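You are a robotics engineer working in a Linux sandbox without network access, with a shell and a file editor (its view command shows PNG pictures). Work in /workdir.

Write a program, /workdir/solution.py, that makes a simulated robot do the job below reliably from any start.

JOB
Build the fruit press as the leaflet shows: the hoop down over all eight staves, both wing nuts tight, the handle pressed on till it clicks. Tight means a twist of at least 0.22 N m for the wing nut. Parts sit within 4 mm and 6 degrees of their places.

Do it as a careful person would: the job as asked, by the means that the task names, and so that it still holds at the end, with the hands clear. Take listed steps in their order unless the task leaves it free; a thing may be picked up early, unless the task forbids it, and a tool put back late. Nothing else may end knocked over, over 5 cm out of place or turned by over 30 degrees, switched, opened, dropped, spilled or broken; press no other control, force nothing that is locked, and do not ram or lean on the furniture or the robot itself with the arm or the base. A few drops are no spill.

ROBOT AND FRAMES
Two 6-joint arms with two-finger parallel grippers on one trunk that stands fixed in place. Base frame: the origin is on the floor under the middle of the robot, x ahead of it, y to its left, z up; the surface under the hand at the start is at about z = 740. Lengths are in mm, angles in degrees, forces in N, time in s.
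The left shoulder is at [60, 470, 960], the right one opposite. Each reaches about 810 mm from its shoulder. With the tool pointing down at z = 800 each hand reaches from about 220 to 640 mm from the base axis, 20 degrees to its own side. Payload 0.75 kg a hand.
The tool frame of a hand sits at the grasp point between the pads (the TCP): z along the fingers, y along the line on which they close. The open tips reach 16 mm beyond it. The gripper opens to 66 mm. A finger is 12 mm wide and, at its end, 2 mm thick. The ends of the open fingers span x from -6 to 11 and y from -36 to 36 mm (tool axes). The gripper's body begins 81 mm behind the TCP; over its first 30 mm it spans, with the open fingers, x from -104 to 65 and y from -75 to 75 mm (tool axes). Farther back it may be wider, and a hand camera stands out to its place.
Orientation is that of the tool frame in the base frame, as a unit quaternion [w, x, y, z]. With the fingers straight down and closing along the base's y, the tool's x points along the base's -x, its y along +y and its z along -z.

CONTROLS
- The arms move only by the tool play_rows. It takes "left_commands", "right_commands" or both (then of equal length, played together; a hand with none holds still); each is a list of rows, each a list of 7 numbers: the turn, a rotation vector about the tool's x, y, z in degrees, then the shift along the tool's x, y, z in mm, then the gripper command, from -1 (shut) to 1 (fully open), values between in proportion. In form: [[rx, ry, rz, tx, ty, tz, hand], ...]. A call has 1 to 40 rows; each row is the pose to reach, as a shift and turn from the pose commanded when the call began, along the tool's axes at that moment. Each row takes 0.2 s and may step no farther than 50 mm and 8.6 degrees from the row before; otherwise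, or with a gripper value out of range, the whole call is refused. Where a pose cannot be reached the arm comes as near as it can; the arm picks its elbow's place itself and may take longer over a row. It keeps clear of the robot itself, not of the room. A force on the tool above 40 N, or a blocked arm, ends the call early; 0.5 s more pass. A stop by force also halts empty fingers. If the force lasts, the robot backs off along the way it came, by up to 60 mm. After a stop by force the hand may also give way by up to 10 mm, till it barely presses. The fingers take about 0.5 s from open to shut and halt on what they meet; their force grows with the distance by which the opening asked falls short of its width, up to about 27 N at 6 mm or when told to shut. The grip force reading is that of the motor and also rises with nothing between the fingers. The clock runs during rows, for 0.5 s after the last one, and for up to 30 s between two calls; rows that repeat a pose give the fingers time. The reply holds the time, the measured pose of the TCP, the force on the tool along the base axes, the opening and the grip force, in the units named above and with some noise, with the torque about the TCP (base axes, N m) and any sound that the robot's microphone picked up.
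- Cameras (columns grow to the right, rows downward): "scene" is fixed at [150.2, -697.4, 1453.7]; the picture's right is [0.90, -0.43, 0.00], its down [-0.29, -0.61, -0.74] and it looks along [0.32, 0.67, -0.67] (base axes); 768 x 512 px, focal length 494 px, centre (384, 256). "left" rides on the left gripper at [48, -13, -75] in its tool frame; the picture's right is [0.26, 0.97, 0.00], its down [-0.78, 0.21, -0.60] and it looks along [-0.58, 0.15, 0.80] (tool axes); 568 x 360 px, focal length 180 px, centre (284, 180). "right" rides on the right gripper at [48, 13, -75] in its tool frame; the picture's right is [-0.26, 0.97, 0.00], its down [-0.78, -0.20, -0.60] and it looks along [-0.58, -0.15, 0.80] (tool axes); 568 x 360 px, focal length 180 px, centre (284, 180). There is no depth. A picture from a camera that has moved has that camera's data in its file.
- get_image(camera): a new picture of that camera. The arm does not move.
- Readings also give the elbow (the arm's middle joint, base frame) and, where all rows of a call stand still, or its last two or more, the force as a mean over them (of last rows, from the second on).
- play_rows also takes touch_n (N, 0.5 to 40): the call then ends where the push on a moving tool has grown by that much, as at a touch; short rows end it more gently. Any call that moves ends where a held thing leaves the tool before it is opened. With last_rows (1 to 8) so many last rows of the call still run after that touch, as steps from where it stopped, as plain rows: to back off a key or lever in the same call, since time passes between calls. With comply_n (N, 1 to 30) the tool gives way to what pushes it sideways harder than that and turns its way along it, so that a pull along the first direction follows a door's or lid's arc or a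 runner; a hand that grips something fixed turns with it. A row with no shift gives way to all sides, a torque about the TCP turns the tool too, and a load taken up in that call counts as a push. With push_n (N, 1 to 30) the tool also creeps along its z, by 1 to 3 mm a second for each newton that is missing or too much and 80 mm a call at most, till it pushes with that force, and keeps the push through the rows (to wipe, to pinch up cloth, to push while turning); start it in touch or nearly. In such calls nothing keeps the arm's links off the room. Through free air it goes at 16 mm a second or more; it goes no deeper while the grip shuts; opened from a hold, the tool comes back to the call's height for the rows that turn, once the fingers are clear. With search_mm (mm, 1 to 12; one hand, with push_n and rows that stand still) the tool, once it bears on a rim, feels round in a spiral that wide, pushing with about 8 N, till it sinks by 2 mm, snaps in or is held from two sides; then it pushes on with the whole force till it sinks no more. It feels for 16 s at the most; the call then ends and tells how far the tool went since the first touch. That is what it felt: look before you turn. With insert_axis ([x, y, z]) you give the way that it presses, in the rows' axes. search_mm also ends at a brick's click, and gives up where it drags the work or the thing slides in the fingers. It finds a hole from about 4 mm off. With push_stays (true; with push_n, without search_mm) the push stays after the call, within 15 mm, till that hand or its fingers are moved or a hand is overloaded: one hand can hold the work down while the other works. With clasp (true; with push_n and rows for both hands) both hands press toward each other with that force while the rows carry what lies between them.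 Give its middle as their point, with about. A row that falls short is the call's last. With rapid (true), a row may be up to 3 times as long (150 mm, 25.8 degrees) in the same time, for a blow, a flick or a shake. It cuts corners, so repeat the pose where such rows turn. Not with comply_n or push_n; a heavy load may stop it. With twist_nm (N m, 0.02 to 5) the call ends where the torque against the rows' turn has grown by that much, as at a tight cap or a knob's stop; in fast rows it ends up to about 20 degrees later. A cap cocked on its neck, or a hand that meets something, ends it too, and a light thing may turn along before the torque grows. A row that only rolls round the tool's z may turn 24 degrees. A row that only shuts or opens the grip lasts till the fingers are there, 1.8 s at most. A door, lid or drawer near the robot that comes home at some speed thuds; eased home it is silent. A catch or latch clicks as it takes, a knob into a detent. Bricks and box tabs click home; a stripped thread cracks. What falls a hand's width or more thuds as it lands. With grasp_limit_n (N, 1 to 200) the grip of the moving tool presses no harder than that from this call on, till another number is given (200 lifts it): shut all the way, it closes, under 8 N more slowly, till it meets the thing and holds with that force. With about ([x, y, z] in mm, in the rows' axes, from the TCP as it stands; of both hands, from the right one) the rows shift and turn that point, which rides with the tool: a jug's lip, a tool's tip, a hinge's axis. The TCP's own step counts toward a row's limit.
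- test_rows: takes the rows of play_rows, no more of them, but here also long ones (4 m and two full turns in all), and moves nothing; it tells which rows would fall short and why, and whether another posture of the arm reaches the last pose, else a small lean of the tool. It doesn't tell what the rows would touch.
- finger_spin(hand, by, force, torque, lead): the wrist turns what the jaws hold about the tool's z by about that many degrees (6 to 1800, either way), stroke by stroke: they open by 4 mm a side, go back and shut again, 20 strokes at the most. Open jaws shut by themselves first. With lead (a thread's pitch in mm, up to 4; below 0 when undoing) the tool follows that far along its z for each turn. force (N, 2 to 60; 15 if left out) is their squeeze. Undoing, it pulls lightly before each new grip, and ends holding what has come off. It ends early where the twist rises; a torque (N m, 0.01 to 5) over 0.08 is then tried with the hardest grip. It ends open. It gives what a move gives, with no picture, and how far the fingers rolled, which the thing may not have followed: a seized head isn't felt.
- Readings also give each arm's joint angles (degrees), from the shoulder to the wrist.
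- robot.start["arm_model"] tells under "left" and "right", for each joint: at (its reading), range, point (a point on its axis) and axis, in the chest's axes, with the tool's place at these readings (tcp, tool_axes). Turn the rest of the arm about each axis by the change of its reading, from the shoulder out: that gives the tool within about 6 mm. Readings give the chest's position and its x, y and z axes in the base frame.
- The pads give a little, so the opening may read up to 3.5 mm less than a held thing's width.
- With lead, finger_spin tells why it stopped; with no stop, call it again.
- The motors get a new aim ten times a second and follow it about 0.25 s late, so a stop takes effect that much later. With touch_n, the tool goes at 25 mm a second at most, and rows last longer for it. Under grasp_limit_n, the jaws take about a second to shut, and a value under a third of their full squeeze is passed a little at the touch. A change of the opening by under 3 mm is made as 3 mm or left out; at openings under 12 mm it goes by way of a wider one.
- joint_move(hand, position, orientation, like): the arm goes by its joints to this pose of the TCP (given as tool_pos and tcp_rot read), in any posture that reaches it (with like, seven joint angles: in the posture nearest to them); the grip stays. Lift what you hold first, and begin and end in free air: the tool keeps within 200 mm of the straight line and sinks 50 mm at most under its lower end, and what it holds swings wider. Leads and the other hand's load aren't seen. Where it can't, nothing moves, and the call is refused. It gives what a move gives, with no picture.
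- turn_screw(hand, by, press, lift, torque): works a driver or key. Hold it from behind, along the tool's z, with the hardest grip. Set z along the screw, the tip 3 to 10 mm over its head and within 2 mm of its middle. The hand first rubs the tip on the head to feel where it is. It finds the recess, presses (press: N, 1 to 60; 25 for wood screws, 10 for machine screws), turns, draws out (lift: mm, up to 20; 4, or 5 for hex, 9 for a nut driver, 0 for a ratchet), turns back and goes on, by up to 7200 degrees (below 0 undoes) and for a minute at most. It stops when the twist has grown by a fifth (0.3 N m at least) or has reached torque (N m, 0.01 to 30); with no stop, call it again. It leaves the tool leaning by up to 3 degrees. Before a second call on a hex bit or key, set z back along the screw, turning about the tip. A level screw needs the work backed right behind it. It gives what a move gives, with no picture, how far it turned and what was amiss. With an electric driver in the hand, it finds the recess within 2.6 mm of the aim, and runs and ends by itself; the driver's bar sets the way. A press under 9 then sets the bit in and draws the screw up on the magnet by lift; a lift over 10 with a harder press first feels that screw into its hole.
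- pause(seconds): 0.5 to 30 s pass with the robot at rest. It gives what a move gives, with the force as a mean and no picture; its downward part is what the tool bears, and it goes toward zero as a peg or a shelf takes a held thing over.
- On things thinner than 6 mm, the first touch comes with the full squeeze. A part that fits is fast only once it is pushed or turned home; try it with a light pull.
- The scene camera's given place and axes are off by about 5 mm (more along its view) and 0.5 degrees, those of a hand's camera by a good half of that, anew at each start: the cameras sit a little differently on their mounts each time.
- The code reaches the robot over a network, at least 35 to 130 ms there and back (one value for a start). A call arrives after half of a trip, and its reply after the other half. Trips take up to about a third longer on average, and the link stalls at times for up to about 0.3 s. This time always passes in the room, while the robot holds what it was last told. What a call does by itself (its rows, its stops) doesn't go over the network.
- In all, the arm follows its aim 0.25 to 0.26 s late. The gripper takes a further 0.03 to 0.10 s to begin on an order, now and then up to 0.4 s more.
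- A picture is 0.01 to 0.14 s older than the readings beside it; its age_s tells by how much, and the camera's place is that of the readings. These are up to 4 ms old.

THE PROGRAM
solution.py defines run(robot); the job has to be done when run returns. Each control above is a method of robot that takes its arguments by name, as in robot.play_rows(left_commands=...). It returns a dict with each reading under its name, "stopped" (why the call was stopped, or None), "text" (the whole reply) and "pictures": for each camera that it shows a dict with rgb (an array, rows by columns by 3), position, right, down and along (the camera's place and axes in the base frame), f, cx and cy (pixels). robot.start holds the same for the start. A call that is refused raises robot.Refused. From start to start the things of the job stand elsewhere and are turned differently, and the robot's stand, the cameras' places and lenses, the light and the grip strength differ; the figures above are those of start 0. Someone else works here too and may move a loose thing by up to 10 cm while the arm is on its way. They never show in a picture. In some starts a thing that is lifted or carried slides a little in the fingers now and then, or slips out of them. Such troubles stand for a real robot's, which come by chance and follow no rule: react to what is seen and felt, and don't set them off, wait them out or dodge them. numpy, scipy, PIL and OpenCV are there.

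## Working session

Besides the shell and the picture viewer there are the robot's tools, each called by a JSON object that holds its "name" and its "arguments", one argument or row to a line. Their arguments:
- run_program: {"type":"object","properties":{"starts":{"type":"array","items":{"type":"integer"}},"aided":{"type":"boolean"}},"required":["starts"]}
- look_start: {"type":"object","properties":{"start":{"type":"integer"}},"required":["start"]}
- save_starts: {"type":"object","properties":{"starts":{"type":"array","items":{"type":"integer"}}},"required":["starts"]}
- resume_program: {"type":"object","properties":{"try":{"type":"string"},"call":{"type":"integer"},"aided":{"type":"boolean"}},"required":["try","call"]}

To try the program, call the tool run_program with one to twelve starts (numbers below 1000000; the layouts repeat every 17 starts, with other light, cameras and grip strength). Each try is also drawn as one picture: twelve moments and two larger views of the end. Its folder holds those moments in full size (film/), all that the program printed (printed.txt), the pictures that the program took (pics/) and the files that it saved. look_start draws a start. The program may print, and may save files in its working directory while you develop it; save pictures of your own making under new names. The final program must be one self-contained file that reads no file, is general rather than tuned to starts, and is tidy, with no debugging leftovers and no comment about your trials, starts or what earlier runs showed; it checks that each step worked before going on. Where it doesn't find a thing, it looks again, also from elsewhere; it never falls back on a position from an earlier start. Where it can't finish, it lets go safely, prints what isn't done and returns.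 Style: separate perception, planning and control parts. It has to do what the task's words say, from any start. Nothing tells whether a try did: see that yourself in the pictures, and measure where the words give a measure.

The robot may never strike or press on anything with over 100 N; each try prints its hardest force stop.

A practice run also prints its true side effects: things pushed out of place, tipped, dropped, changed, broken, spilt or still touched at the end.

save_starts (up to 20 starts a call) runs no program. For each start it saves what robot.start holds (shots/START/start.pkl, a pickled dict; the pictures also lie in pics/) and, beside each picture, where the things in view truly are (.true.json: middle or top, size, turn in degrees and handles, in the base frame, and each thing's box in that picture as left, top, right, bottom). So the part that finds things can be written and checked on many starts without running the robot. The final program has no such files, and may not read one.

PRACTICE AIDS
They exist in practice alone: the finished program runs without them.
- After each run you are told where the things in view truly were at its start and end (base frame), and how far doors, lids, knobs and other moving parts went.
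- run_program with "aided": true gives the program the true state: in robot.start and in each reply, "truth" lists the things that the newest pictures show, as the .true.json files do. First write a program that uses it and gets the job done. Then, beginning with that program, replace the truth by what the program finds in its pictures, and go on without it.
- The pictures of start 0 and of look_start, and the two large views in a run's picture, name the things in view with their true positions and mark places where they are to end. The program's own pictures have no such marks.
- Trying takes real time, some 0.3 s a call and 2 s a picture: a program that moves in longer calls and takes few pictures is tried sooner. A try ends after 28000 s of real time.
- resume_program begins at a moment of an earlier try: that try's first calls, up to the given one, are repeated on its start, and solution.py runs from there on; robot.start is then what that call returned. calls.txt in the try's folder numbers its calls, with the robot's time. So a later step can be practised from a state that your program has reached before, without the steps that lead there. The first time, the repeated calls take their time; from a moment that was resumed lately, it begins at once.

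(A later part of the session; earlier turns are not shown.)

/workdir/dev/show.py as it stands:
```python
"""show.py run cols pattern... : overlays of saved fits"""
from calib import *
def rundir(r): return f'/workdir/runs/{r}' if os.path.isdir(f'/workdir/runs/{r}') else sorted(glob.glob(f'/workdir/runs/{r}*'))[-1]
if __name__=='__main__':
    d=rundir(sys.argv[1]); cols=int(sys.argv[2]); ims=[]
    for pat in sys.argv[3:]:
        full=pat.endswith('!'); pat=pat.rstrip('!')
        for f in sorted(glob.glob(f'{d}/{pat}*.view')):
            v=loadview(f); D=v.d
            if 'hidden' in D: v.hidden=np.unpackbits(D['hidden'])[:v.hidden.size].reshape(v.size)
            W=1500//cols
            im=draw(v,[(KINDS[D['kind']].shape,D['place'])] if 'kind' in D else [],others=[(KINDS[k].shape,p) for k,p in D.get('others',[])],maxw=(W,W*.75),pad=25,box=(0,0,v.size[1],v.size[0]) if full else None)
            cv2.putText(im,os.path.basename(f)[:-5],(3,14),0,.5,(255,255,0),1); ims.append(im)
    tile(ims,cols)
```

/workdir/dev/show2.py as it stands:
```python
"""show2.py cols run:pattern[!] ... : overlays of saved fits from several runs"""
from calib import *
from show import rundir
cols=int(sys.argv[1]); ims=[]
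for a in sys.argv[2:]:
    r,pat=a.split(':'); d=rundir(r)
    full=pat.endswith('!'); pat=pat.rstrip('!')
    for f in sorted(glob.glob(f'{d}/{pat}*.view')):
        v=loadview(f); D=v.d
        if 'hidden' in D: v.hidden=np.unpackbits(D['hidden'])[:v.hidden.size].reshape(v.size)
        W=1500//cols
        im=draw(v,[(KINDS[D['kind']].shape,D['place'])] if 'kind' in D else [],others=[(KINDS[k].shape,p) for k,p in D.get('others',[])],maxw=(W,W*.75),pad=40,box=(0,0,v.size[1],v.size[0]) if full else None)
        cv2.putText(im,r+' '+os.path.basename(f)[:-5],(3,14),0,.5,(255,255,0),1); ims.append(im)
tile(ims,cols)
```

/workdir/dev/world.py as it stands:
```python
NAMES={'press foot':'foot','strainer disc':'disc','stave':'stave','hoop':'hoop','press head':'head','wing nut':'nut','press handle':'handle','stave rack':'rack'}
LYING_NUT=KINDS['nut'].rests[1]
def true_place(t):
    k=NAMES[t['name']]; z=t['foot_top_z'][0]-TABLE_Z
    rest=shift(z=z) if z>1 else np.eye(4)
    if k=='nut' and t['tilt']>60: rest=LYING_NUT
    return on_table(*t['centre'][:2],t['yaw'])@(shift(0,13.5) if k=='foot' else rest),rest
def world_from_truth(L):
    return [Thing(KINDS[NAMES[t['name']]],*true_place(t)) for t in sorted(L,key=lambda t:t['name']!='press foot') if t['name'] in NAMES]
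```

```bash
cd /workdir && cat src/d_view.py src/e_track.py src/e_where.py
```

```text
# =============================================================================
# Perception: pictures, and the fitting of shapes to them
# =============================================================================

def ramp(value, low, high):
    return np.clip((value - low) / (high - low), 0, 1)


def camera_of(picture):
    axes = np.c_[picture["right"], picture["down"], picture["along"]]
    return pose(Rotation.from_matrix(axes).as_matrix(), picture["position"])


def sample(image, pixels):
    pixels = pixels.astype(np.float32)
    return cv2.remap(image, pixels[..., 0], pixels[..., 1], cv2.INTER_LINEAR, borderMode=cv2.BORDER_REPLICATE)


class View:
    """One picture with its camera, its gradients and a map of each colour."""

    def __init__(self, picture, camera=None, tool=None, gap=None):
        self.camera = camera_of(picture) if camera is None else camera
        self.tool, self.gap = tool, gap
        self.f = picture["f"]
        self.middle = np.array([picture["cx"], picture["cy"]]) - 0.5
        self.rgb = np.asarray(picture["rgb"], np.float32)
        self.size = self.rgb.shape[:2]
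        smooth = cv2.GaussianBlur(self.rgb, (0, 0), 0.6)
        level = 45 + 0.5 * cv2.GaussianBlur(self.rgb.max(2), (0, 0), 2.0)[..., None]
        self.slopes = [cv2.Scharr(smooth, -1, dx, 1 - dx, scale=1 / 32) / level for dx in (1, 0)]
        self.hidden = np.zeros(self.size, np.uint8)
        if tool is not None:
            self.hide(fingers_at(tool, gap), 3)
        self.cues = self._colour_maps(smooth)

    def _colour_maps(self, smooth):
        rows, columns = np.mgrid[0:self.size[0]:4, 0:self.size[1]:4]
        spots = self.on_plane(np.stack([columns, rows], -1), TABLE_Z)
        colours = smooth[rows, columns]
        plain = (self.hidden[rows, columns] == 0) & (np.ptp(colours, axis=-1) < 0.4 * colours.max(-1))
        table = plain & (np.abs(spots[..., 0] - 460) < 200) & (np.abs(spots[..., 1]) < 560)
        chosen = colours[table if table.sum() > 200 else self.hidden[rows, columns] == 0]
        chosen = chosen[chosen.sum(1) >= np.percentile(chosen.sum(1), 35)]
        self.balanced = smooth / np.maximum(np.median(chosen, axis=0), 1)
        r, g, b = cv2.split(self.balanced.astype(np.float32))
        redness, yellowness = (r - g) / (r + g + 0.08), (g - b) / (g + b + 0.08)
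        pits = 1 - g / (cv2.morphologyEx(g, cv2.MORPH_CLOSE, np.ones((7, 7), np.uint8)) + 1e-3)
        yellow = ramp(yellowness, 0.09, 0.16) * ramp(redness, 0.30, 0.22) * ramp(r, 0.15, 0.25)
        return {"red": ramp(redness, 0.16, 0.28),
                "wood": yellow * ramp(redness, 0.01, 0.05),
                "brass": yellow * ramp(yellowness, 0.16, 0.30),
                "black": ramp(np.maximum(r, g), 0.62, 0.38) * ramp(redness, 0.3, 0.2),
                "speckled": ramp(cv2.blur(np.minimum(pits, 0.12), (5, 5)), 0.01, 0.06)}

    def project(self, points):
        local = apply(inv(self.camera), points)
        return self.middle + self.f * local[..., :2] / np.maximum(local[..., 2:], 1.0)

    def rays(self, pixels):
        local = (np.asarray(pixels, float) - self.middle) / self.f
        return np.concatenate([local, np.ones_like(local[..., :1])], -1) @ self.camera[:3, :3].T

    def on_plane(self, pixels, z):
        rays = self.rays(pixels)
        return self.camera[:3, 3] + rays * (z - self.camera[2, 3]) / np.minimum(rays[..., 2:], -1e-3)

    def shows(self, pixels, margin=2):
        x, y = np.round(pixels).astype(int).T
        inside = (x >= margin) & (y >= margin) & (x < self.size[1] - margin) & (y < self.size[0] - margin)
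        inside[inside] = self.hidden[y[inside], x[inside]] == 0
        return inside

    def mask(self, shape, place, colour=None):
        """The pixels that a shape, or its bodies of one colour, would cover."""
        local = apply(inv(self.camera) @ place, shape.vertices)
        pixels = np.clip(self.project(apply(place, shape.vertices)), -2e4, 2e4)
        corners = local[shape.triangles]
        facing = (np.cross(corners[:, 1] - corners[:, 0], corners[:, 2] - corners[:, 0]) * corners[:, 0]).sum(1) < 0
        facing &= corners[..., 2].min(1) > 2
        if colour in shape.colours:
            facing &= shape.triangle_tint == shape.colours.index(colour)
        image = np.zeros(self.size, np.uint8)
        for triangle in np.round(pixels[shape.triangles[facing]] * 16).astype(np.int32):
            cv2.fillConvexPoly(image, triangle, 1, shift=4)
        return image

    def covered(self, things, margin):
        masks = [self.mask(shape, place) for shape, place in things] + [np.zeros(self.size, np.uint8)]
        return cv2.dilate(np.bitwise_or.reduce(masks), np.ones((2 * margin + 1,) * 2, np.uint8))

    def hide(self, things, margin):
        """Leaves what lies behind these things out of all later fits."""
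        self.hidden |= self.covered(things, margin)


def blocked(points, corners):
    """Which points lie behind any of the triangles; all in the camera's frame."""
    normals = np.cross(corners[:, 1] - corners[:, 0], corners[:, 2] - corners[:, 0])
    offsets = (normals * corners[:, 0]).sum(1)
    corners, normals, offsets = corners[offsets < 0], normals[offsets < 0], offsets[offsets < 0]
    rays = unit(points).astype(np.float32)
    within = np.ones((len(points), len(corners)), bool)
    for k in range(3):
        within &= rays @ np.cross(corners[:, k], corners[:, (k + 1) % 3]).astype(np.float32).T < 0
    ray, face = np.nonzero(within)
    reach = offsets[face] / np.minimum((rays[ray] * normals[face]).sum(1), -1e-9)
    result = np.zeros(len(points), bool)
    result[ray[reach < norm(points[ray], axis=1) - 0.8]] = True
    return result


class Outline:
    """The edge points of a shape that a view should show, and the edges found near them."""

    def __init__(self, view, shape, place, reach, others=()):
        self.view = view
        local = inv(view.camera) @ place
        points = apply(local, shape.points)
        facing = np.einsum("nkj,nj->nk", shape.normals @ local[:3, :3].T, unit(points))
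        limb = (facing[:, 0] < 0) != (facing[:, 1] < 0)
        pixels = view.project(apply(place, shape.points))
        index = np.flatnonzero((limb | shape.sharp & (facing.min(1) < 0)) & (points[:, 2] > 15) & view.shows(pixels))
        corners = np.vstack([apply(inv(view.camera) @ at, body.vertices)[body.triangles]
                             for body, at in [(shape, place), *others]])
        self.index = index = index[~blocked(points[index], corners)]
        self.points, self.pixels = shape.points[index], pixels[index]
        self.count = len(index)
        if not self.count:
            return
        steps = view.project(apply(place, self.points + 0.1 * shape.steps[index])) - self.pixels
        self.weight = np.minimum(norm(steps, axis=1) * 10 / 3.0, 1.0)
        self.across = unit(steps[:, ::-1] * (1, -1))
        offsets = np.arange(-reach - 2, reach + 3)
        line = self.pixels[:, None] + offsets[:, None] * self.across[:, None]
        self._find_edges(line, offsets)
        self._weigh_by_colour(line, shape, place, others)

    def _find_edges(self, line, offsets):
        slope_x, slope_y = (sample(slope, line) for slope in self.view.slopes)
        nx, ny = self.across[:, 0, None, None], self.across[:, 1, None, None]
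        strength = norm(slope_x * nx + slope_y * ny, axis=2)
        straight = strength - 0.7 * norm(slope_y * nx - slope_x * ny, axis=2)
        before, here, after = strength[:, 1:-3], strength[:, 2:-2], strength[:, 3:-1]
        peak = (here > before) & (here >= after) & (sample(self.view.hidden, line[:, 2:-2]) == 0)
        self.offsets = offsets[2:-2] + 0.5 * (after - before) / np.maximum(2 * here - before - after, 1e-6) * peak
        self.merit = peak * (0.7 * ramp(straight[:, 2:-2], 0.012, 0.05) + 0.3 * ramp(straight[:, 2:-2], 0.05, 0.2))

    def _weigh_by_colour(self, line, shape, place, others):
        """An edge counts for less where the colours beside it are not the expected ones."""
        self.border = np.zeros(self.count, bool)
        for tint, colour in enumerate(shape.colours):
            mine = shape.tint[self.index] == tint
            if colour not in self.view.cues or not mine.any():
                continue
            mask = self.view.mask(shape, place, colour)
            for body, at in others:
                if colour in body.colours:
                    mask |= self.view.mask(body, at, colour)
            cue = sample(self.view.cues[colour], line[mine])
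            sides = [sample(mask, (self.pixels[mine] + s * self.across[mine])[:, None]) for s in (-2.0, 2.0)]
            for covered, seen in zip(sides, (cue[:, :-4], cue[:, 4:])):
                self.merit[mine] *= np.where(covered > 0, 0.15 + 0.85 * seen, 1 - 0.7 * seen)
            self.border[mine] = (sides[0] != sides[1])[:, 0]

    def moved(self, place):
        return ((self.view.project(apply(place, self.points)) - self.pixels) * self.across).sum(1)

    def match(self, place, blur):
        """Each point's distance to the edges near it, and how much that counts."""
        gaps = self.offsets - self.moved(place)[:, None]
        shares = self.merit * np.exp(-0.5 * (gaps / blur) ** 2)
        total = shares.sum(1)
        return (shares * gaps).sum(1) / (total + 1e-9), total / (total + 0.15) * self.weight

    def jacobian(self, place):
        local = inv(self.view.camera) @ place
        points = apply(local, self.points)
        depth = np.maximum(points[:, 2:], 1.0)
        pull = np.c_[self.across, -(self.across * points[:, :2]).sum(1, keepdims=True) / depth] * self.view.f / depth
        pull = pull @ local[:3, :3]
        return np.c_[pull, np.radians(np.cross(self.points, pull))]


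def spread(place, shifts, turns, frame=None):
    """The covariance of a pose's twist, from errors along and about the axes of a frame."""
    frame = pose(position=place[:3, 3]) if frame is None else frame
    local = inv(place) @ frame
    lever = np.radians(np.cross(local[:3, :3].T, -local[:3, 3]).T)
    mapping = np.block([[local[:3, :3], lever], [np.zeros((3, 3)), local[:3, :3]]])
    mapping = mapping * np.r_[np.broadcast_to(shifts, 3), np.broadcast_to(turns, 3)]
    return mapping @ mapping.T + 1e-6 * np.eye(6)


class Fit:
    """A shape's pose as fitted to the edges in one or more views, held by a prior.

    seen is how much of its outline should show, and support the share of that which does;
    it counts for less where the edges that run in some one direction are missing.
    """

    def __init__(self, views, shape, prior, covariance, others=(), start=None, blurs=(3.0, 1.6, 0.8)):
        self.place = prior if start is None else start
        self.support, self.seen = 0.0, 0.0
        stiffness = inv(covariance)
        for blur in blurs:
            outlines = [Outline(view, shape, self.place, int(2.5 * blur) + 1, others) for view in views]
            self.outlines = outlines = [outline for outline in outlines if outline.count > 3]
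            if not outlines:
                return
            for share in (1.0, 1.0, 0.9, 0.8, 0.7, 0.7):
                normal, pull = stiffness.copy(), -stiffness @ twist(inv(prior) @ self.place)
                for outline in outlines:
                    gaps, weights = outline.match(self.place, blur * share)
                    weights = weights / max(blur, 1.0) ** 2 * np.where(outline.border, 1.0, min(1.0, 1 / blur))
                    jacobian = outline.jacobian(self.place)
                    normal += jacobian.T @ (jacobian * weights[:, None])
                    pull += jacobian.T @ (gaps * weights)
                self.place = self.place @ untwist(np.linalg.solve(normal, pull))
        self.seen = sum(outline.weight.sum() for outline in outlines)
        matched = np.concatenate([outline.match(self.place, 0.7)[1] for outline in outlines])
        across = np.vstack([outline.across for outline in outlines])
        found, wanted = (across.T @ (across * weights[:, None])
                         for weights in (matched, np.concatenate([outline.weight for outline in outlines])))
        weakest = np.linalg.eigvals(inv(wanted + 2 * np.eye(2)) @ found).real.min()
        self.support = min(matched.sum() / self.seen, 1.5 * weakest)

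    def shows(self, least):
        return self.seen > 25 and self.support > least


def slide_match(view, shape, place, reach, colour):
    """Slides a shape's patch of one colour over the picture; gives the best pose and its score."""
    mask = view.mask(shape, place, colour)
    if mask.sum() < 12:
        return place, -1.0
    width = int(np.clip(0.2 * np.sqrt(mask.sum()), 2, 7))
    template = mask * 2.0 - cv2.dilate(mask, np.ones((2 * width + 1,) * 2, np.uint8))
    x, y, w, h = cv2.boundingRect((template != 0).astype(np.uint8))
    evidence = np.pad((2 * view.cues[colour] - 1) * (view.hidden == 0), reach).astype(np.float32)
    patch = template[y:y + h, x:x + w].astype(np.float32)
    scores = cv2.matchTemplate(evidence[y:y + h + 2 * reach, x:x + w + 2 * reach], patch, cv2.TM_CCORR)
    steps = np.arange(-reach, reach + 1) / reach
    scores = scores / np.abs(patch).sum() - 0.03 * (steps[:, None] ** 2 + steps ** 2)
    row, column = np.unravel_index(scores.argmax(), scores.shape)
    pixel = np.array([columns.mean(), rows.mean()])
    old, new = unit(view.rays(np.array([pixel, pixel + (column - reach, row - reach)])))
    distance = norm(apply(place, shape.centre) - view.camera[:3, 3])
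    return shift(*(new - old) * distance) @ place, scores.max()



def nearby(thing, things):
    return [(item.shape, item.place) for item in things if item is not thing and norm(item.centre - thing.centre) < 260]


def best_fit(view, shape, prior, covariance, others, starts, blurs, enough):
    """Fits from one start after another, till a fit is good enough."""
    best = None
    for start in starts:
        fit = Fit([view], shape, prior, covariance, others, start, blurs)
        if best is None or fit.support > best.support:
            best = fit
        if best.support > enough:
            break
    return best


def scattered(place, covariance, count):
    steps = np.random.default_rng(0).multivariate_normal(np.zeros(6), covariance, count)
    return [place] + [place @ untwist(step) for step in steps]


def track(view, thing, others, shifts=1.5, turns=0.4):
    """Fits a thing near where it is taken to be; the hand's own pose may be off by so much."""
    prior = thing.levelled()
    centre = shift(*thing.centre)
    covariance = (spread(prior, shifts, turns, view.tool)
                  + spread(prior, (thing.doubt, thing.doubt, 0), (0, 0, 60 * thing.doubt / thing.shape.radius), centre))
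    distance = norm(thing.centre - view.camera[:3, 3])
    reach = view.f * norm([thing.doubt / distance, shifts / distance, math.radians(turns)])
    starts = scattered(thing.place, covariance, 4)
    if reach > 4 and thing.colour in view.cues:
        starts.insert(0, slide_match(view, thing.shape, thing.place, int(3 * reach), thing.colour)[0])
    blurs = [blur for blur in (7.0, 4.5) if blur < 1.3 * reach] + [2.8, 1.6, 0.9]
    return best_fit(view, thing.shape, prior, covariance, others, starts, blurs, 0.62)


def track_resting(view, thing, others, **doubts):
    """The fit and the rest of a thing that may have rolled over; a wrong rest also shows as a wrong height."""
    def merit(pair):
        fit, twin = pair
        height = (apply(fit.place, twin.shape.centre) - apply(twin.levelled(), twin.shape.centre))[2]
        return fit.support - 0.004 * height ** 2 + 0.05 * (twin is thing)

    fit, twin = max([(track(view, twin, others, **doubts), twin) for twin in (thing, *thing.tumbled())], key=merit)
    return fit, twin.rest


def track_held(view, thing, held, give, others, slacks):
    """Fits a thing in the fingers near a pose in the tool's frame; each slack lets it have slid farther."""
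    prior, best = view.tool @ held, None
    for slack in slacks:
        covariance = slack ** 2 * spread(prior, give[:3], give[3:], view.tool @ shift(3, 0, 8))
        blurs = [blur for blur in (7.0, 4.5, 2.8) if blur < 5 * slack] + [1.6, 0.9]
        starts = scattered(prior, covariance, int(5 * slack))
        fit = best_fit(view, thing.kind.fitted, prior, covariance, others, starts, blurs, 0.7)
        if best is None or fit.shows(max(0.45, best.support + 0.12)):
            best = fit
        if best.shows(0.6):
            break
    return best


def track_spun(view, nut):
    """Fits a nut on its post, whichever way it has been turned."""
    covariance = spread(nut.place, (nut.doubt, nut.doubt, max(nut.doubt, 1)), (1, 1, 200), shift(*nut.centre))
    starts = [nut.place @ rot_z(angle) for angle in range(0, 180, 12)]
    return best_fit(view, nut.shape, nut.place, covariance, (), starts, (4.5, 2.8, 1.6, 0.9)[nut.doubt < 1.5:], 0.75)


def sits_alike(thing, place):
    """Whether a seen pose is the thing's noted one, within what a picture can tell."""
    miss, change = apply(place, thing.shape.centre) - thing.centre, turn_of(inv(thing.place) @ place)
    tilt, yaw = thing.kind.play
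    return norm(miss[:2]) < 3.5 and abs(miss[2]) < 4.5 and norm(change[:2]) < tilt and abs(change[2]) < yaw


def clutter(view, patch, tool, points, weights):
    """How much of a patch of a hand's view would be filled by points, 4 mm apart, if the tool were elsewhere."""
    points = apply(view.tool @ inv(tool), points)
    depths = apply(inv(view.camera), points)[:, 2]
    x, y = np.round(view.project(points)).astype(int).T
    inside = (depths > 20) & (x >= 0) & (y >= 0) & (x < view.size[1]) & (y < view.size[0])
    areas = weights[inside] * (4 * view.f / depths[inside]) ** 2
    return areas @ patch[y[inside], x[inside]] / (2 * patch.sum())


MAP_STEP = 2.0
MAP = np.stack(np.meshgrid(np.arange(140, 820, MAP_STEP), np.arange(-760, 760, MAP_STEP), indexing="ij"), -1)


def overview(views, colour, height, known):
    """How much the views agree on a colour at each spot of a level slice; known things are left out."""
    spots = np.concatenate([MAP, np.full((*MAP.shape[:2], 1), TABLE_Z + height)], -1).astype(np.float32)
    total, weights = 0.0, 0.0
    for view in views:
        local = apply(inv(view.camera), spots)
        pixels = view.middle + view.f * local[..., :2] / np.maximum(local[..., 2:], 1.0)
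        open_part = np.pad(1 - (view.hidden | view.covered(known, 3))[1:-1, 1:-1], 1)
        weight = sample(open_part, pixels) * (local[..., 2] > 20) * (view.f ** 2 / (local ** 2).sum(-1)) ** 1.5
        total, weights = total + weight * (2 * sample(view.cues[colour], pixels) - 1), weights + weight
    return (total / (weights + 0.004)).astype(np.float32)


def table_front(views):
    """How far ahead of the robot the table begins."""
    beyond = np.maximum.reduce([overview(views, colour, 0, ()) for colour in ("red", "wood", "black")])
    profile = np.median(beyond[:100, np.abs(MAP[0, :, 1]) < 350], axis=1)
    return MAP[np.argmax(profile[:-6] - profile[6:]) + 3, 0, 0]


def outline_from_above(kind, place):
    """A template of a part's patch of colour as seen from above, with a border, and the patch's height."""
    shape, half = kind.shape, int(kind.shape.radius / MAP_STEP) + 8
    mine = shape.triangles[[kind.colour not in shape.colours or shape.colours[tint] == kind.colour
                            for tint in shape.triangle_tint]]
    corners = apply(place, shape.vertices)[mine] - (*apply(place, shape.centre)[:2], 0)
    mask = np.zeros((2 * half + 1,) * 2, np.uint8)
    for triangle in np.round((corners[..., 1::-1] / MAP_STEP + half) * 16).astype(np.int32):
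        cv2.fillConvexPoly(mask, triangle, 1, shift=4)
    border = cv2.dilate(mask, np.ones((13, 13), np.uint8)) - cv2.dilate(mask, np.ones((3, 3), np.uint8))
    areas = np.abs(np.cross(corners[:, 1] - corners[:, 0], corners[:, 2] - corners[:, 0])[:, 2])
    return (mask / mask.sum() - border / border.sum()).astype(np.float32) / 2, np.average(corners[..., 2].mean(1), weights=areas)


def guesses(kind, rest, views, known, count):
    """The likeliest spots for a part that rests so, each with a score and its likeliest poses.

    On a large part all views agree, so what only some of them show counts against it.
    """
    repeats = sum((rest @ same @ inv(rest))[2, 2] > 0.99 for same in kind.symmetry)
    yaws = np.arange(0, 360 / repeats, 15 if kind.shape.radius < 40 else 7.5)
    templates = [outline_from_above(kind, rot_z(yaw) @ rest) for yaw in yaws]
    evidence = overview(views, kind.colour, templates[0][1], known)
    evidence -= 0.5 * (1 - evidence ** 2) * (kind.shape.radius > 50)
    scores = np.array([cv2.filter2D(evidence, -1, template) for template, _ in templates])
    best = scores.max(0)
    for _ in range(count):
        score, apart = best.max(), norm(MAP - MAP[np.unravel_index(best.argmax(), best.shape)], axis=-1)
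        spots, near = MAP[apart < 0.4 * kind.shape.radius], scores[:, apart < 0.4 * kind.shape.radius]
        yield score, [on_table(*spots[near[k].argmax()], yaws[k]) @ shift(*-apply(rest, kind.shape.centre)[:2]) @ rest
                      for k in np.argsort(-near.max(1))]
        best[apart < kind.shape.radius] = -1
        if best.max() < score - 0.2:
            return


def clearest(views, thing, things, count):
    """The views that show most of a thing."""
    def pixels(view):
        distance = norm(thing.centre - view.camera[:3, 3])
        before = [(item.shape, item.place) for item in things
                  if item is not thing and norm(item.centre - view.camera[:3, 3]) < distance]
        mask = view.mask(thing.shape, thing.place)
        return np.count_nonzero(mask > (view.hidden | view.covered(before, 0))) if mask.any() else 0

    areas = np.array([pixels(view) for view in views])
    return [views[k] for k in np.argsort(-areas)[:count] if areas[k] > max(40, 0.25 * areas.max())]


def confirm(thing, views, things, **doubts):
    """Fits a guessed thing to the views that show it best, and tells how well its edges agree with them."""
    fits = [track(view, thing, nearby(thing, things), **doubts) for view in clearest(views, thing, things, 3)]
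    if not any(fit.seen for fit in fits):
        return 0.0
    thing.place = max(fits, key=lambda fit: fit.support ** 3 * fit.seen).place
    thing.place = thing.levelled()
    return np.average([fit.support for fit in fits], weights=[fit.seen for fit in fits])


def candidates(kind, views, things, **doubts):
    """Where a part of this kind may be, apart from the known things, each with its merit."""
    known = [(thing.shape, thing.place) for thing in things]
    for rest in kind.rests:
        for score, places in guesses(kind, rest, views, known, 5 if len(kind.rests) == 1 else 3):
            tried = []
            for place in places:
                if score > 0.25 and all(norm(turn_of(inv(place) @ earlier)) > kind.confusion for earlier in tried):
                    tried += [place @ same for same in kind.symmetry]
                    thing = Thing(kind, place, rest, max(4.0, kind.shape.radius / 10))
                    yield score, confirm(thing, views, things, **doubts), thing


def find(kind, views, things, **doubts):
    """The likeliest part of this kind that is not among the known things; None if the views show none."""
    found = [(score + support, thing) for score, support, thing in candidates(kind, views, things, **doubts)
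             if support > 0.4 and score + support > 0.85 and all(norm(thing.centre - item.centre) > 12 for item in things)]
    return max(found, key=lambda pair: pair[0])[1] if found else None


def fit_errors(views, sightings, foot):
    """The errors of both arms' readings and the foot's pose, from the foot's poses in the tools' frames."""
    doubts = np.tile([0.7, 0.7, 0.7, 2.5, 2.0, 2.5, 4, 4, 4, 1.5, 1.5, 1.5], 2)

    def residuals(x):
        errors = dict(zip(HANDS, x[:24].reshape(2, 12)))
        misses = [twist(inv(true_tool(view.hand, view.joints, errors[view.hand])) @ on_table(*x[24:]) @ inv(seen))
                  for view, seen in zip(views, sightings)]
        return np.r_[(np.array(misses) / (1, 1, 1, 0.2, 0.2, 0.2)).ravel(), x[:24] / doubts]

    x = least_squares(residuals, np.r_[np.zeros(24), planar(foot)], loss="soft_l1", f_scale=2.0).x
    return dict(zip(HANDS, x[:24].reshape(2, 12))), on_table(*x[24:])


def calibrate(views, foot):
    """Finds the errors of the arms' readings from their views of the foot, and corrects the views; or gives None."""
    for doubt, shifts, turns in ((6.0, 5.0, 3.0), (2.0, 2.5, 1.0), (1.0, 1.5, 0.5)):
        foot.doubt = doubt
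        fits = {view: track(view, foot, (), shifts, turns) for view in views}
        good = [view for view in views if fits[view].support > 0.5 and fits[view].seen > 150]
        if not good:
            return None
        errors, foot.place = fit_errors(good, [inv(view.tool) @ fits[view].place for view in good], foot.place)
        for view in views:
            tool = true_tool(view.hand, view.joints, errors[view.hand])
            view.camera, view.tool = tool @ inv(view.tool) @ view.camera, tool
    return errors if all(sum(view.hand == hand for view in good) >= 3 for hand in HANDS) else None
```

```bash
cd /workdir && awk '$1>=1020 && $1<=1075' runs/043_start66/log.txt | grep -v "step to\|roll " | cut -c1-230 | head -50; echo; awk '$1>=1170 && $1<=1225' runs/043_start66/log.txt | grep -v "step to\|grip" | cut -c1-200 | tail -42
```

```text
1020   grip 66 65.9
1024 track head 0.66 342 moved [-0.4  0.5  0.6] [ 0.1 -0.3 -0.1]
1024 spun 0.67 [ 397.8 -144.7  943.2] -147.19 [([397.0, -143.0, 950.0], -148.0, 0)]
1024 checkpoint
1024 == GRASP nut left tips 0 41 cost 0.0 open 65 [532.9 344.9 751. ]
1027 track nut 0.03 99 moved [-2.2  4.6 -0.1] [0.1 0.1 0.9]
1027 track nut 0.65 102 moved [-9.  27.7  2.1] [ 0.7  0.  -2. ]
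1027 !! Trying again: the nut lies otherwise than it seemed.
1029 checkpoint
1029 == GRASP nut left tips 0 41 cost 0.0 open 65 [523.9 372.6 753.1]
1031 track nut 0.0 96 moved [-0.   0.  -2.1] [-0.7  0.  -0. ]
1031 track nut 0.02 102 moved [-11.    7.3  -3.2] [-0.4  0.4  2.1]
1031 !! Trying again: the nut is not where it was.
1035   grip 66 64.8
1040 track nut 0.01 61 moved [-0.3 -0.1 -2.2] [-0.7  0.   0.1]
1040 track nut 0.0 59 moved [-0.4  0.3 -2.2] [-0.6  0.   0. ]
1040 track nut 0.0 56 moved [-0.2 -0.1 -2.2] [-0.7  0.   0. ]
1040 track nut 0.0 60 moved [0.1 0.3 0. ] [ 0. -0.  0.]
1040 track nut 0.0 62 moved [ 0.2 -0.2  0. ] [-0.  -0.  -0.2]
1040 track nut 0.0 52 moved [-0.  0. -0.] [ 0.  0. -0.]
1046 find nut 6 (array([513. , 412.5, 751. ]), 73, 0, [([511.0, 410.0, 751.0], -108.0, 0)])
1046 checkpoint
1046 == GRASP nut left tips 0 41 cost 0.0 open 65 [513.  412.5 751. ]
1048 track nut 0.69 99 moved [-1.1 -0.2  1.2] [-0.   0.  -0.7]
1050 track nut 0.73 119 moved [-0.3 -0.2  0.7] [0. 0. 0.]
1057   grip 0 40.5
1060 == LEAVE head cost 0.57 open 65 [342.6  47.9 949.1]
1061 held nut 0.74 114 slack 1 lips moved [-0.1  0.1 -1.5] [ 0.2 -0.4 -0.1] at [508.8 411.5 783.2] [([509.0, 409.0, 780.0], -108.0, 1)]
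1063 held nut 0.67 114 slack 1 lips moved [0.  0.  0.1] [ 0.4 -0.2  0.2] at [414.  172.5 988.1] [([416.0, 174.0, 985.0], 1.0, 1)]
1065 track head 0.73 97 moved [-2.9  1.8 -1.1] [-0.2  0.2 -0.3]
1065 held nut 0.7 114 slack 0.12 lips moved [ 0.1 -0.  -0. ] [ 0.   0.2 -0. ] at [340.6  45.4 988.9] [([343.0, 46.0, 986.0], -14.0, 1)]
1069 track head 0.64 82 moved [0.  0.1 0.7] [-0.1 -0.1 -0.1]
1069 held nut 0.74 114 slack 0.12 lips moved [ 0. -0. -0.] [-0.   0.1  0. ] at [340.5  47.9 972.1] [([343.0, 49.0, 969.0], -15.0, 1)]
1075 track head 0.64 73 moved [0.1 0.1 0. ] [-0.  -0.  -0.1]
1075 held nut 0.73 112 slack 0.12 lips moved [-0.  -0.   0.1] [ 0.  -0.2 -0. ] at [340.6  49.1 960.2] [([343.0, 50.0, 957.0], -15.0, 0)]

1170 spun 0.67 [340.1  50.8 944.8] 11.76 [([343.0, 50.0, 951.0], 12.0, 0)]
1174   roll 150.0 149.12 T 0.08 F [ 0.4 -1.   2.5] z [340.7  49.3 948. ]
1177   roll -75.0 -74.34 T -0.07 F [-0.6  0.3  0.2] z [340.7  52.  948. ]
1178 spun 0.65 [340.2  50.7 944. ] 19.6 [([343.0, 50.0, 951.0], -161.0, 0)]
1182   roll 150.0 149.22 T 0.14 F [-0.9  1.7 -2.9] z [340.2  49.6 952.1]
1185   roll -75.0 -74.88 T -0.09 F [ 0.9 -1.8 -0.4] z [340.8  52.3 952.6]
1186 spun 0.61 [339.8  51.  943.8] 22.09 [([343.0, 50.0, 950.0], 22.0, 0)]
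1189    # play_rows ['stopped in row 17 (left hand): the torque grew by the amount asked; the commanded pose is now the measured one'] {}
1190   roll 16.36 15.54 T 0.13 F [ 2.8 -3.1  1.6] z [342.2  49.4 950.3]
1191   roll 17.86 16.56 T 0.44 F [ 2.5 -3.   3.4] z [342.3  49.4 950.2]
1192   roll 19.36 17.79 T 0.5 F [ 2.1 -3.2  3.3] z [342.4  49.4 950.2]
1193   roll 5.36 5.52 T -0.08 F [ 0.5 -1.3  1.2] z [342.4  49.5 950.1]
1193   roll 5.36 5.52 T -0.08 F [ 0.5 -1.3  1.2] z [342.4  49.5 950.1]
1198 track head 0.62 262 moved [3.4 1.6 1.5] [-0.1 -0.4  0.2]
1198 spun 0.64 [342.9  53.4 945.2] 152.39 [([343.0, 50.0, 950.0], -27.0, 0)]
1198 !! Trying again: the nut is stuck above the bar.
1201 checkpoint
1203   roll -75.0 -75.36 T 0.03 F [ 4.7 -7.4  1.2] z [341.9  51.9 975. ]
1204 spun 0.44 [339.   53.4 945.2] 162.01 [([343.0, 50.0, 950.0], -27.0, 0)]
1204 spun 0.47 [337.5  51.2 952. ] 163.29 [([343.0, 50.0, 950.0], -27.0, 0)]
1205   roll -39.68 -39.95 T 0.07 F [-0.5  0.3 -2.2] z [341.9  53.8 975.8]
1209    # play_rows ['stopped in row 12 (left hand): the torque grew by the amount asked; the commanded pose is now the measured one'] {}
1210   roll 21.55 21.08 T 0.18 F [ 1.4 -2.2 -1.1] z [339.7  50.6 954. ]
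1211   roll 23.05 21.81 T 0.31 F [-3.2  4.4 -4.7] z [339.7  50.4 954. ]
1212   roll 24.55 23.18 T 0.4 F [ 1.7 -4.6  2.4] z [340.   50.1 954.2]
1213   roll 26.05 24.83 T 0.46 F [-0.9 -0.8 -2.3] z [339.9  50.1 954.2]
1214    # play_rows ['stopped in row 4 (left hand): the held thing left the tool; the commanded pose is now the measured one'] {}
1215   roll 12.05 12.58 T -0.06 F [ 0.9  0.5 -0.3] z [341.   50.7 954.2]
1220 track head 0.63 270 moved [ 0.5 -0.1 -0.3] [-0.   0.2  0.1]
1220 spun 0.37 [335.7  52.2 950. ] 177.91 [([343.0, 50.0, 950.0], -29.0, 0)]
1220 ===== STEP fit_handle
1220 checkpoint
1220 checkpoint
1220 == GRASP handle left hub -40 26 cost 0.45 open 50 [385.6 362.1 751.5]
1222 track handle 0.7 130 moved [-1.  -0.8  3.7] [-0.2  0.1 -0.3]
1224 track handle 0.71 150 moved [0.5 0.2 0.6] [-0.  -0.1 -0.1]
```

```bash
cd /workdir && awk '$1>=862 && $1<=905' runs/043_start64/log.txt | grep -v "step to\|grip" | cut -c1-200 | head -40; echo; awk '$1>=700 && $1<=740' runs/043_start57/log.txt | grep -v "step to\|grip" | cut -c1-200 | head -30
```

```text
862 held nut 0.71 111 slack 1 lips moved [ 0.2  0.1 -0.8] [-0.6 -0.8 -0.1] at [372.  275.  989.6] [([372.0, 270.0, 985.0], 154.0, 2)]
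864 track head 0.58 135 moved [3.3 2.6 2.4] [-1.3  0.8  0. ]
864 held nut 0.72 111 slack 0.12 lips moved [ 0. -0. -0.] [ 0.  0. -0.] at [353.2  98.  990.4] [([349.0, 94.0, 985.0], 134.0, 3)]
866 track head 0.56 125 moved [-0.5 -0.   0.6] [-0.2  0.2 -0.3]
866 held nut 0.72 111 slack 0.12 lips moved [ 0.  -0.  -0.1] [ 0. -0. -0.] at [356.5 100.1 977.4] [([353.0, 96.0, 972.0], 133.0, 2)]
872 track head 0.59 113 moved [ 0.2 -0.  -0.5] [-0.1 -0.5  0.4]
872 held nut 0.7 107 slack 0.12 lips moved [ 0. -0.  0.] [ 0.  -0.1  0. ] at [355.5  99.7 963.1] [([351.0, 96.0, 957.0], 133.0, 0)]
877 track head 0.56 186 moved [-0.1 -0.3 -0.2] [ 0.1  0.2 -0.3]
877 track nut 0.68 93 moved [-1.6  0.2  1.5] [ 0.4  0.9 -1.1]
877 == LEFT nut [356.6  99.6 961.4] 134 [([351.0, 96.0, 957.0], 133.0, 0)] foot [([345.0, -5.0, 845.0], -86.0, 0)]
878 checkpoint
880   roll -75.0 -74.44 T -0.04 F [-0.7  0.8  1.1] z [355.7  98.8 980.4]
881 spun 0.34 [355.   98.7 950.6] 146.4 [([351.0, 96.0, 957.0], 133.0, 0)]
881 spun 0.36 [352.2 100.8 952.1] 144.32 [([351.0, 96.0, 957.0], 133.0, 0)]
881 !! Trying again: the nut is not on its post.
889 track nut 0.72 79 moved [-5.6 -1.4  0.8] [ 0.6 -0.9  0.3]
889 track nut 0.72 78 moved [-5.  -1.3  0.9] [-0.1  0.   3.6]
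889 track nut 0.5 56 moved [-1.6 -4.1 -7. ] [ 0.9 -0.  -1.4]
889 track nut 0.74 77 moved [-3.4 -1.1  1.2] [ 0.7 -0.9 -0.3]
889 track nut 0.71 78 moved [-4.6  0.7  0.6] [-0.1 -0.1  2.1]
889 track nut 0.73 65 moved [-3.4 -2.2  0.4] [ 0.3 -0.6 -1.2]
890 checkpoint
892   roll -75.0 -74.35 T -0.06 F [0.2 0.7 1.1] z [353.3  99.  975.1]
893 spun 0.69 [350.1  98.7 951.4] 133.01 [([351.0, 96.0, 957.0], 133.0, 0)]
894   roll -4.64 -5.21 T 0.04 F [ 2.6 -1.5  1.3] z [354.7 101.5 973.9]
897   roll 150.0 149.27 T 0.1 F [-3.1  3.7 -0.9] z [352.1  97.4 954.5]
900   roll -75.0 -74.61 T -0.1 F [-1.4  2.4 -0.7] z [347.6  97.6 954.5]
901 spun 0.62 [349.7  98.2 952.3] -156.45 [([351.0, 96.0, 957.0], 23.0, 0)]

705 == LEAVE foot cost 0.04 open 42 [358.3 -38.7 875.5]
706 held hoop 0.64 178 slack 1 lips moved [-1.6 -0.2 -0.4] [-0.5 -0.8  0.5] at [ 337.1 -370.1  780.1] [([340.0, -363.0, 779.0], 17.0, 0)]
709 held hoop 0.67 178 slack 1 lips moved [0.  0.1 0. ] [-0.  -0.2 -0.1] at [ 430.  -258.1  920.7] [([428.0, -251.0, 920.0], -169.0, 1)]
711 track foot 0.41 320 moved [ 2.7 -4.1  0.3] [ 0.1 -0.5 -0. ]
711 track foot 0.43 317 moved [ 2.8 -4.   0.5] [ 0.  -0.4 -0.1]
711 held hoop 0.59 179 slack 0.12 lips moved [-0.1  0.  -0.1] [-0.1 -0.1  0. ] at [359.1 -39.4 921. ] [([356.0, -34.0, 921.0], -144.0, 1)]
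713 track foot 0.44 337 moved [ 2.7 -3.7  0. ] [ 0.  -0.5  0.1]
713 track foot 0.44 338 moved [ 2.4 -3.2 -0. ] [-0.5 -0.8 -0.1]
713 held hoop 0.58 178 slack 0.12 lips moved [ 0.1 -0.   0. ] [ 0.  0. -0.] at [358.8 -39.3 908.4] [([356.0, -34.0, 909.0], -144.0, 2)]
714 !! Trying again: the foot is not where it was.
716 == LEAVE None cost 0.13 open 42 [ 342.3 -372.8  740. ]
717 held hoop 0.62 178 slack 1 lips moved [ 0.   0.  -0.1] [ 0.1  0.1 -0.2] at [357.5 -40.1 937.4] [([355.0, -35.0, 937.0], -144.0, 2)]
719 held hoop 0.64 179 slack 1 lips moved [ 0.1 -0.1  0. ] [-0.   0.3  0.1] at [ 343.3 -372.4  782. ] [([346.0, -366.0, 781.0], 16.0, 2)]
720 held hoop 0.65 178 slack 0.12 lips moved [ 0. -0. -0.] [ 0. -0. -0.] at [ 343.3 -372.5  781.9] [([346.0, -366.0, 781.0], 16.0, 2)]
722 held hoop 0.61 178 slack 0.12 lips moved [-0. -0. -0.] [ 0. -0.  0.] at [ 341.7 -373.5  758.7] [([345.0, -367.0, 757.0], 15.0, 1)]
732 track hoop 0.55 278 moved [ 2.8 -1.8  0.7] [-0.6  0.8  0.5]
732 == LEFT hoop [ 345.1 -374.6  749. ] 16 [([348.0, -368.0, 749.0], 15.0, 0)] foot [([372.0, -34.0, 845.0], 104.0, 0)]
739 track foot 0.61 1298 moved [ 1.7 -3.8 -0.8] [ 0.3 -0.3  0.2]
739 track foot 0.6 1217 moved [ 2.2 -4.1 -0.5] [ 0.4 -0.8  0.1]
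739 track foot 0.64 1169 moved [ 0.9 -3.9 -0.4] [ 0.3 -0.2  0.1]
739 checkpoint
739 == GRASP hoop right wall 0 18 cost 0.08 open 42 [ 345.1 -374.6  749. ]
```

```bash
cd /workdir/dev && python3 show2.py 2 043_start57:0711_foot 043_start57:0713_foot 043_start64:0881_spun 043_start66:1204_spun 2>&1 | tail -3
```

```text
(no output)
```

View /workdir/v/a.png

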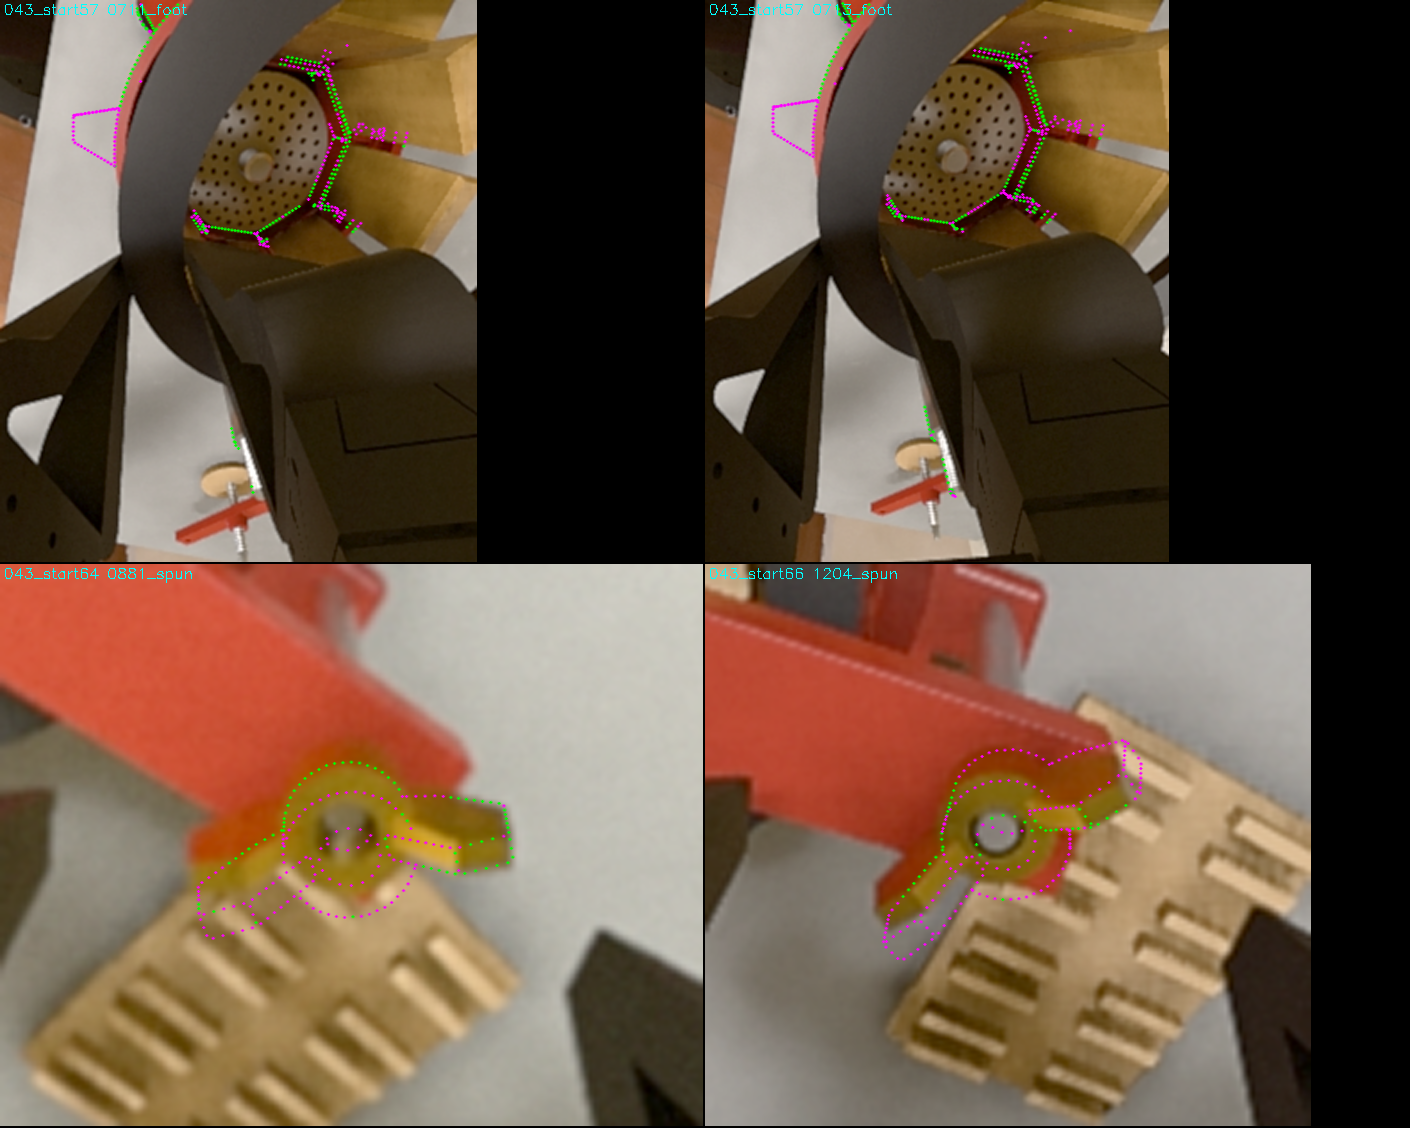

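```bash
cd /workdir/dev && cat ck.py | head -40; cat t_spun.py | head -30
```

```text
from calib import *
exec(open("/workdir/dev/world.py").read())
def rundir(r): return f'/workdir/runs/{r}' if os.path.isdir(f'/workdir/runs/{r}') else sorted(glob.glob(f'/workdir/runs/{r}*'))[-1]
def things_at(run,n):
    fs=[f for f in glob.glob(rundir(run)+'/ckpt_*.pkl') if int(f.split('_')[-1][:-4])<=n]
    d=pickle.load(open(max(fs,key=lambda f:int(f.split('_')[-1][:-4])),'rb'))
    T=[Thing(KINDS[t['name']],t['place']) for t in d['things']]
    for t,p in zip(T,d['things']): t.__dict__.update(p); t.seat=None if p['seat'] is None else T[p['seat']]
    return T
def one(T,name): return [t for t in T if t.name==name][0]
def views(run,pat):
    for f in sorted(glob.glob(f'{rundir(run)}/{pat}.view')):
        v=loadview(f); v.n=int(os.path.basename(f)[:4]); v.name=os.path.basename(f)[:-5]
        if 'hidden' in v.d: v.hidden=np.unpackbits(v.d['hidden'])[:v.hidden.size].reshape(v.size)
        yield v
from ck import *
BARE=copy.copy(NUT); BARE.colours=['metal']
def spun(view,place,doubt):
    cov=spread(place,(doubt,doubt,max(doubt*.7,1)),(1,1,200),shift(*apply(place,NUT.centre)))
    starts=[place@rot_z(a) for a in range(0,180,15)]
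    return best_fit(view,BARE,place,cov,(),starts,(4.5,2.8,1.6,.9)[doubt<1.5:],.75)
for run in ('036_start0','036_start1','036_start2','036_start3'):
    last=None
    for v in views(run,'*_spun'):
        if last is None or norm(last[:3,3]-v.d['prior'][:3,3])>50: last=v.d['prior']; doubt=2.5; print('--')
        t0=time.time(); f=spun(v,last,doubt); doubt=.7
        T=min([t for t in v.d['truth'] if t['name']=='wing nut'],key=lambda t:norm(t['centre']-last[:3,3]))
        print(run[4:],v.n,round(f.support,2),f.place[:3,3]+(0,0,11)-T['centre'],round(wrap(heading(f.place[:2,0])-T['yaw'],180),1),'old',v.d['place'][:3,3]+(0,0,11)-T['centre'],round(time.time()-t0,1))
        last=f.place
```

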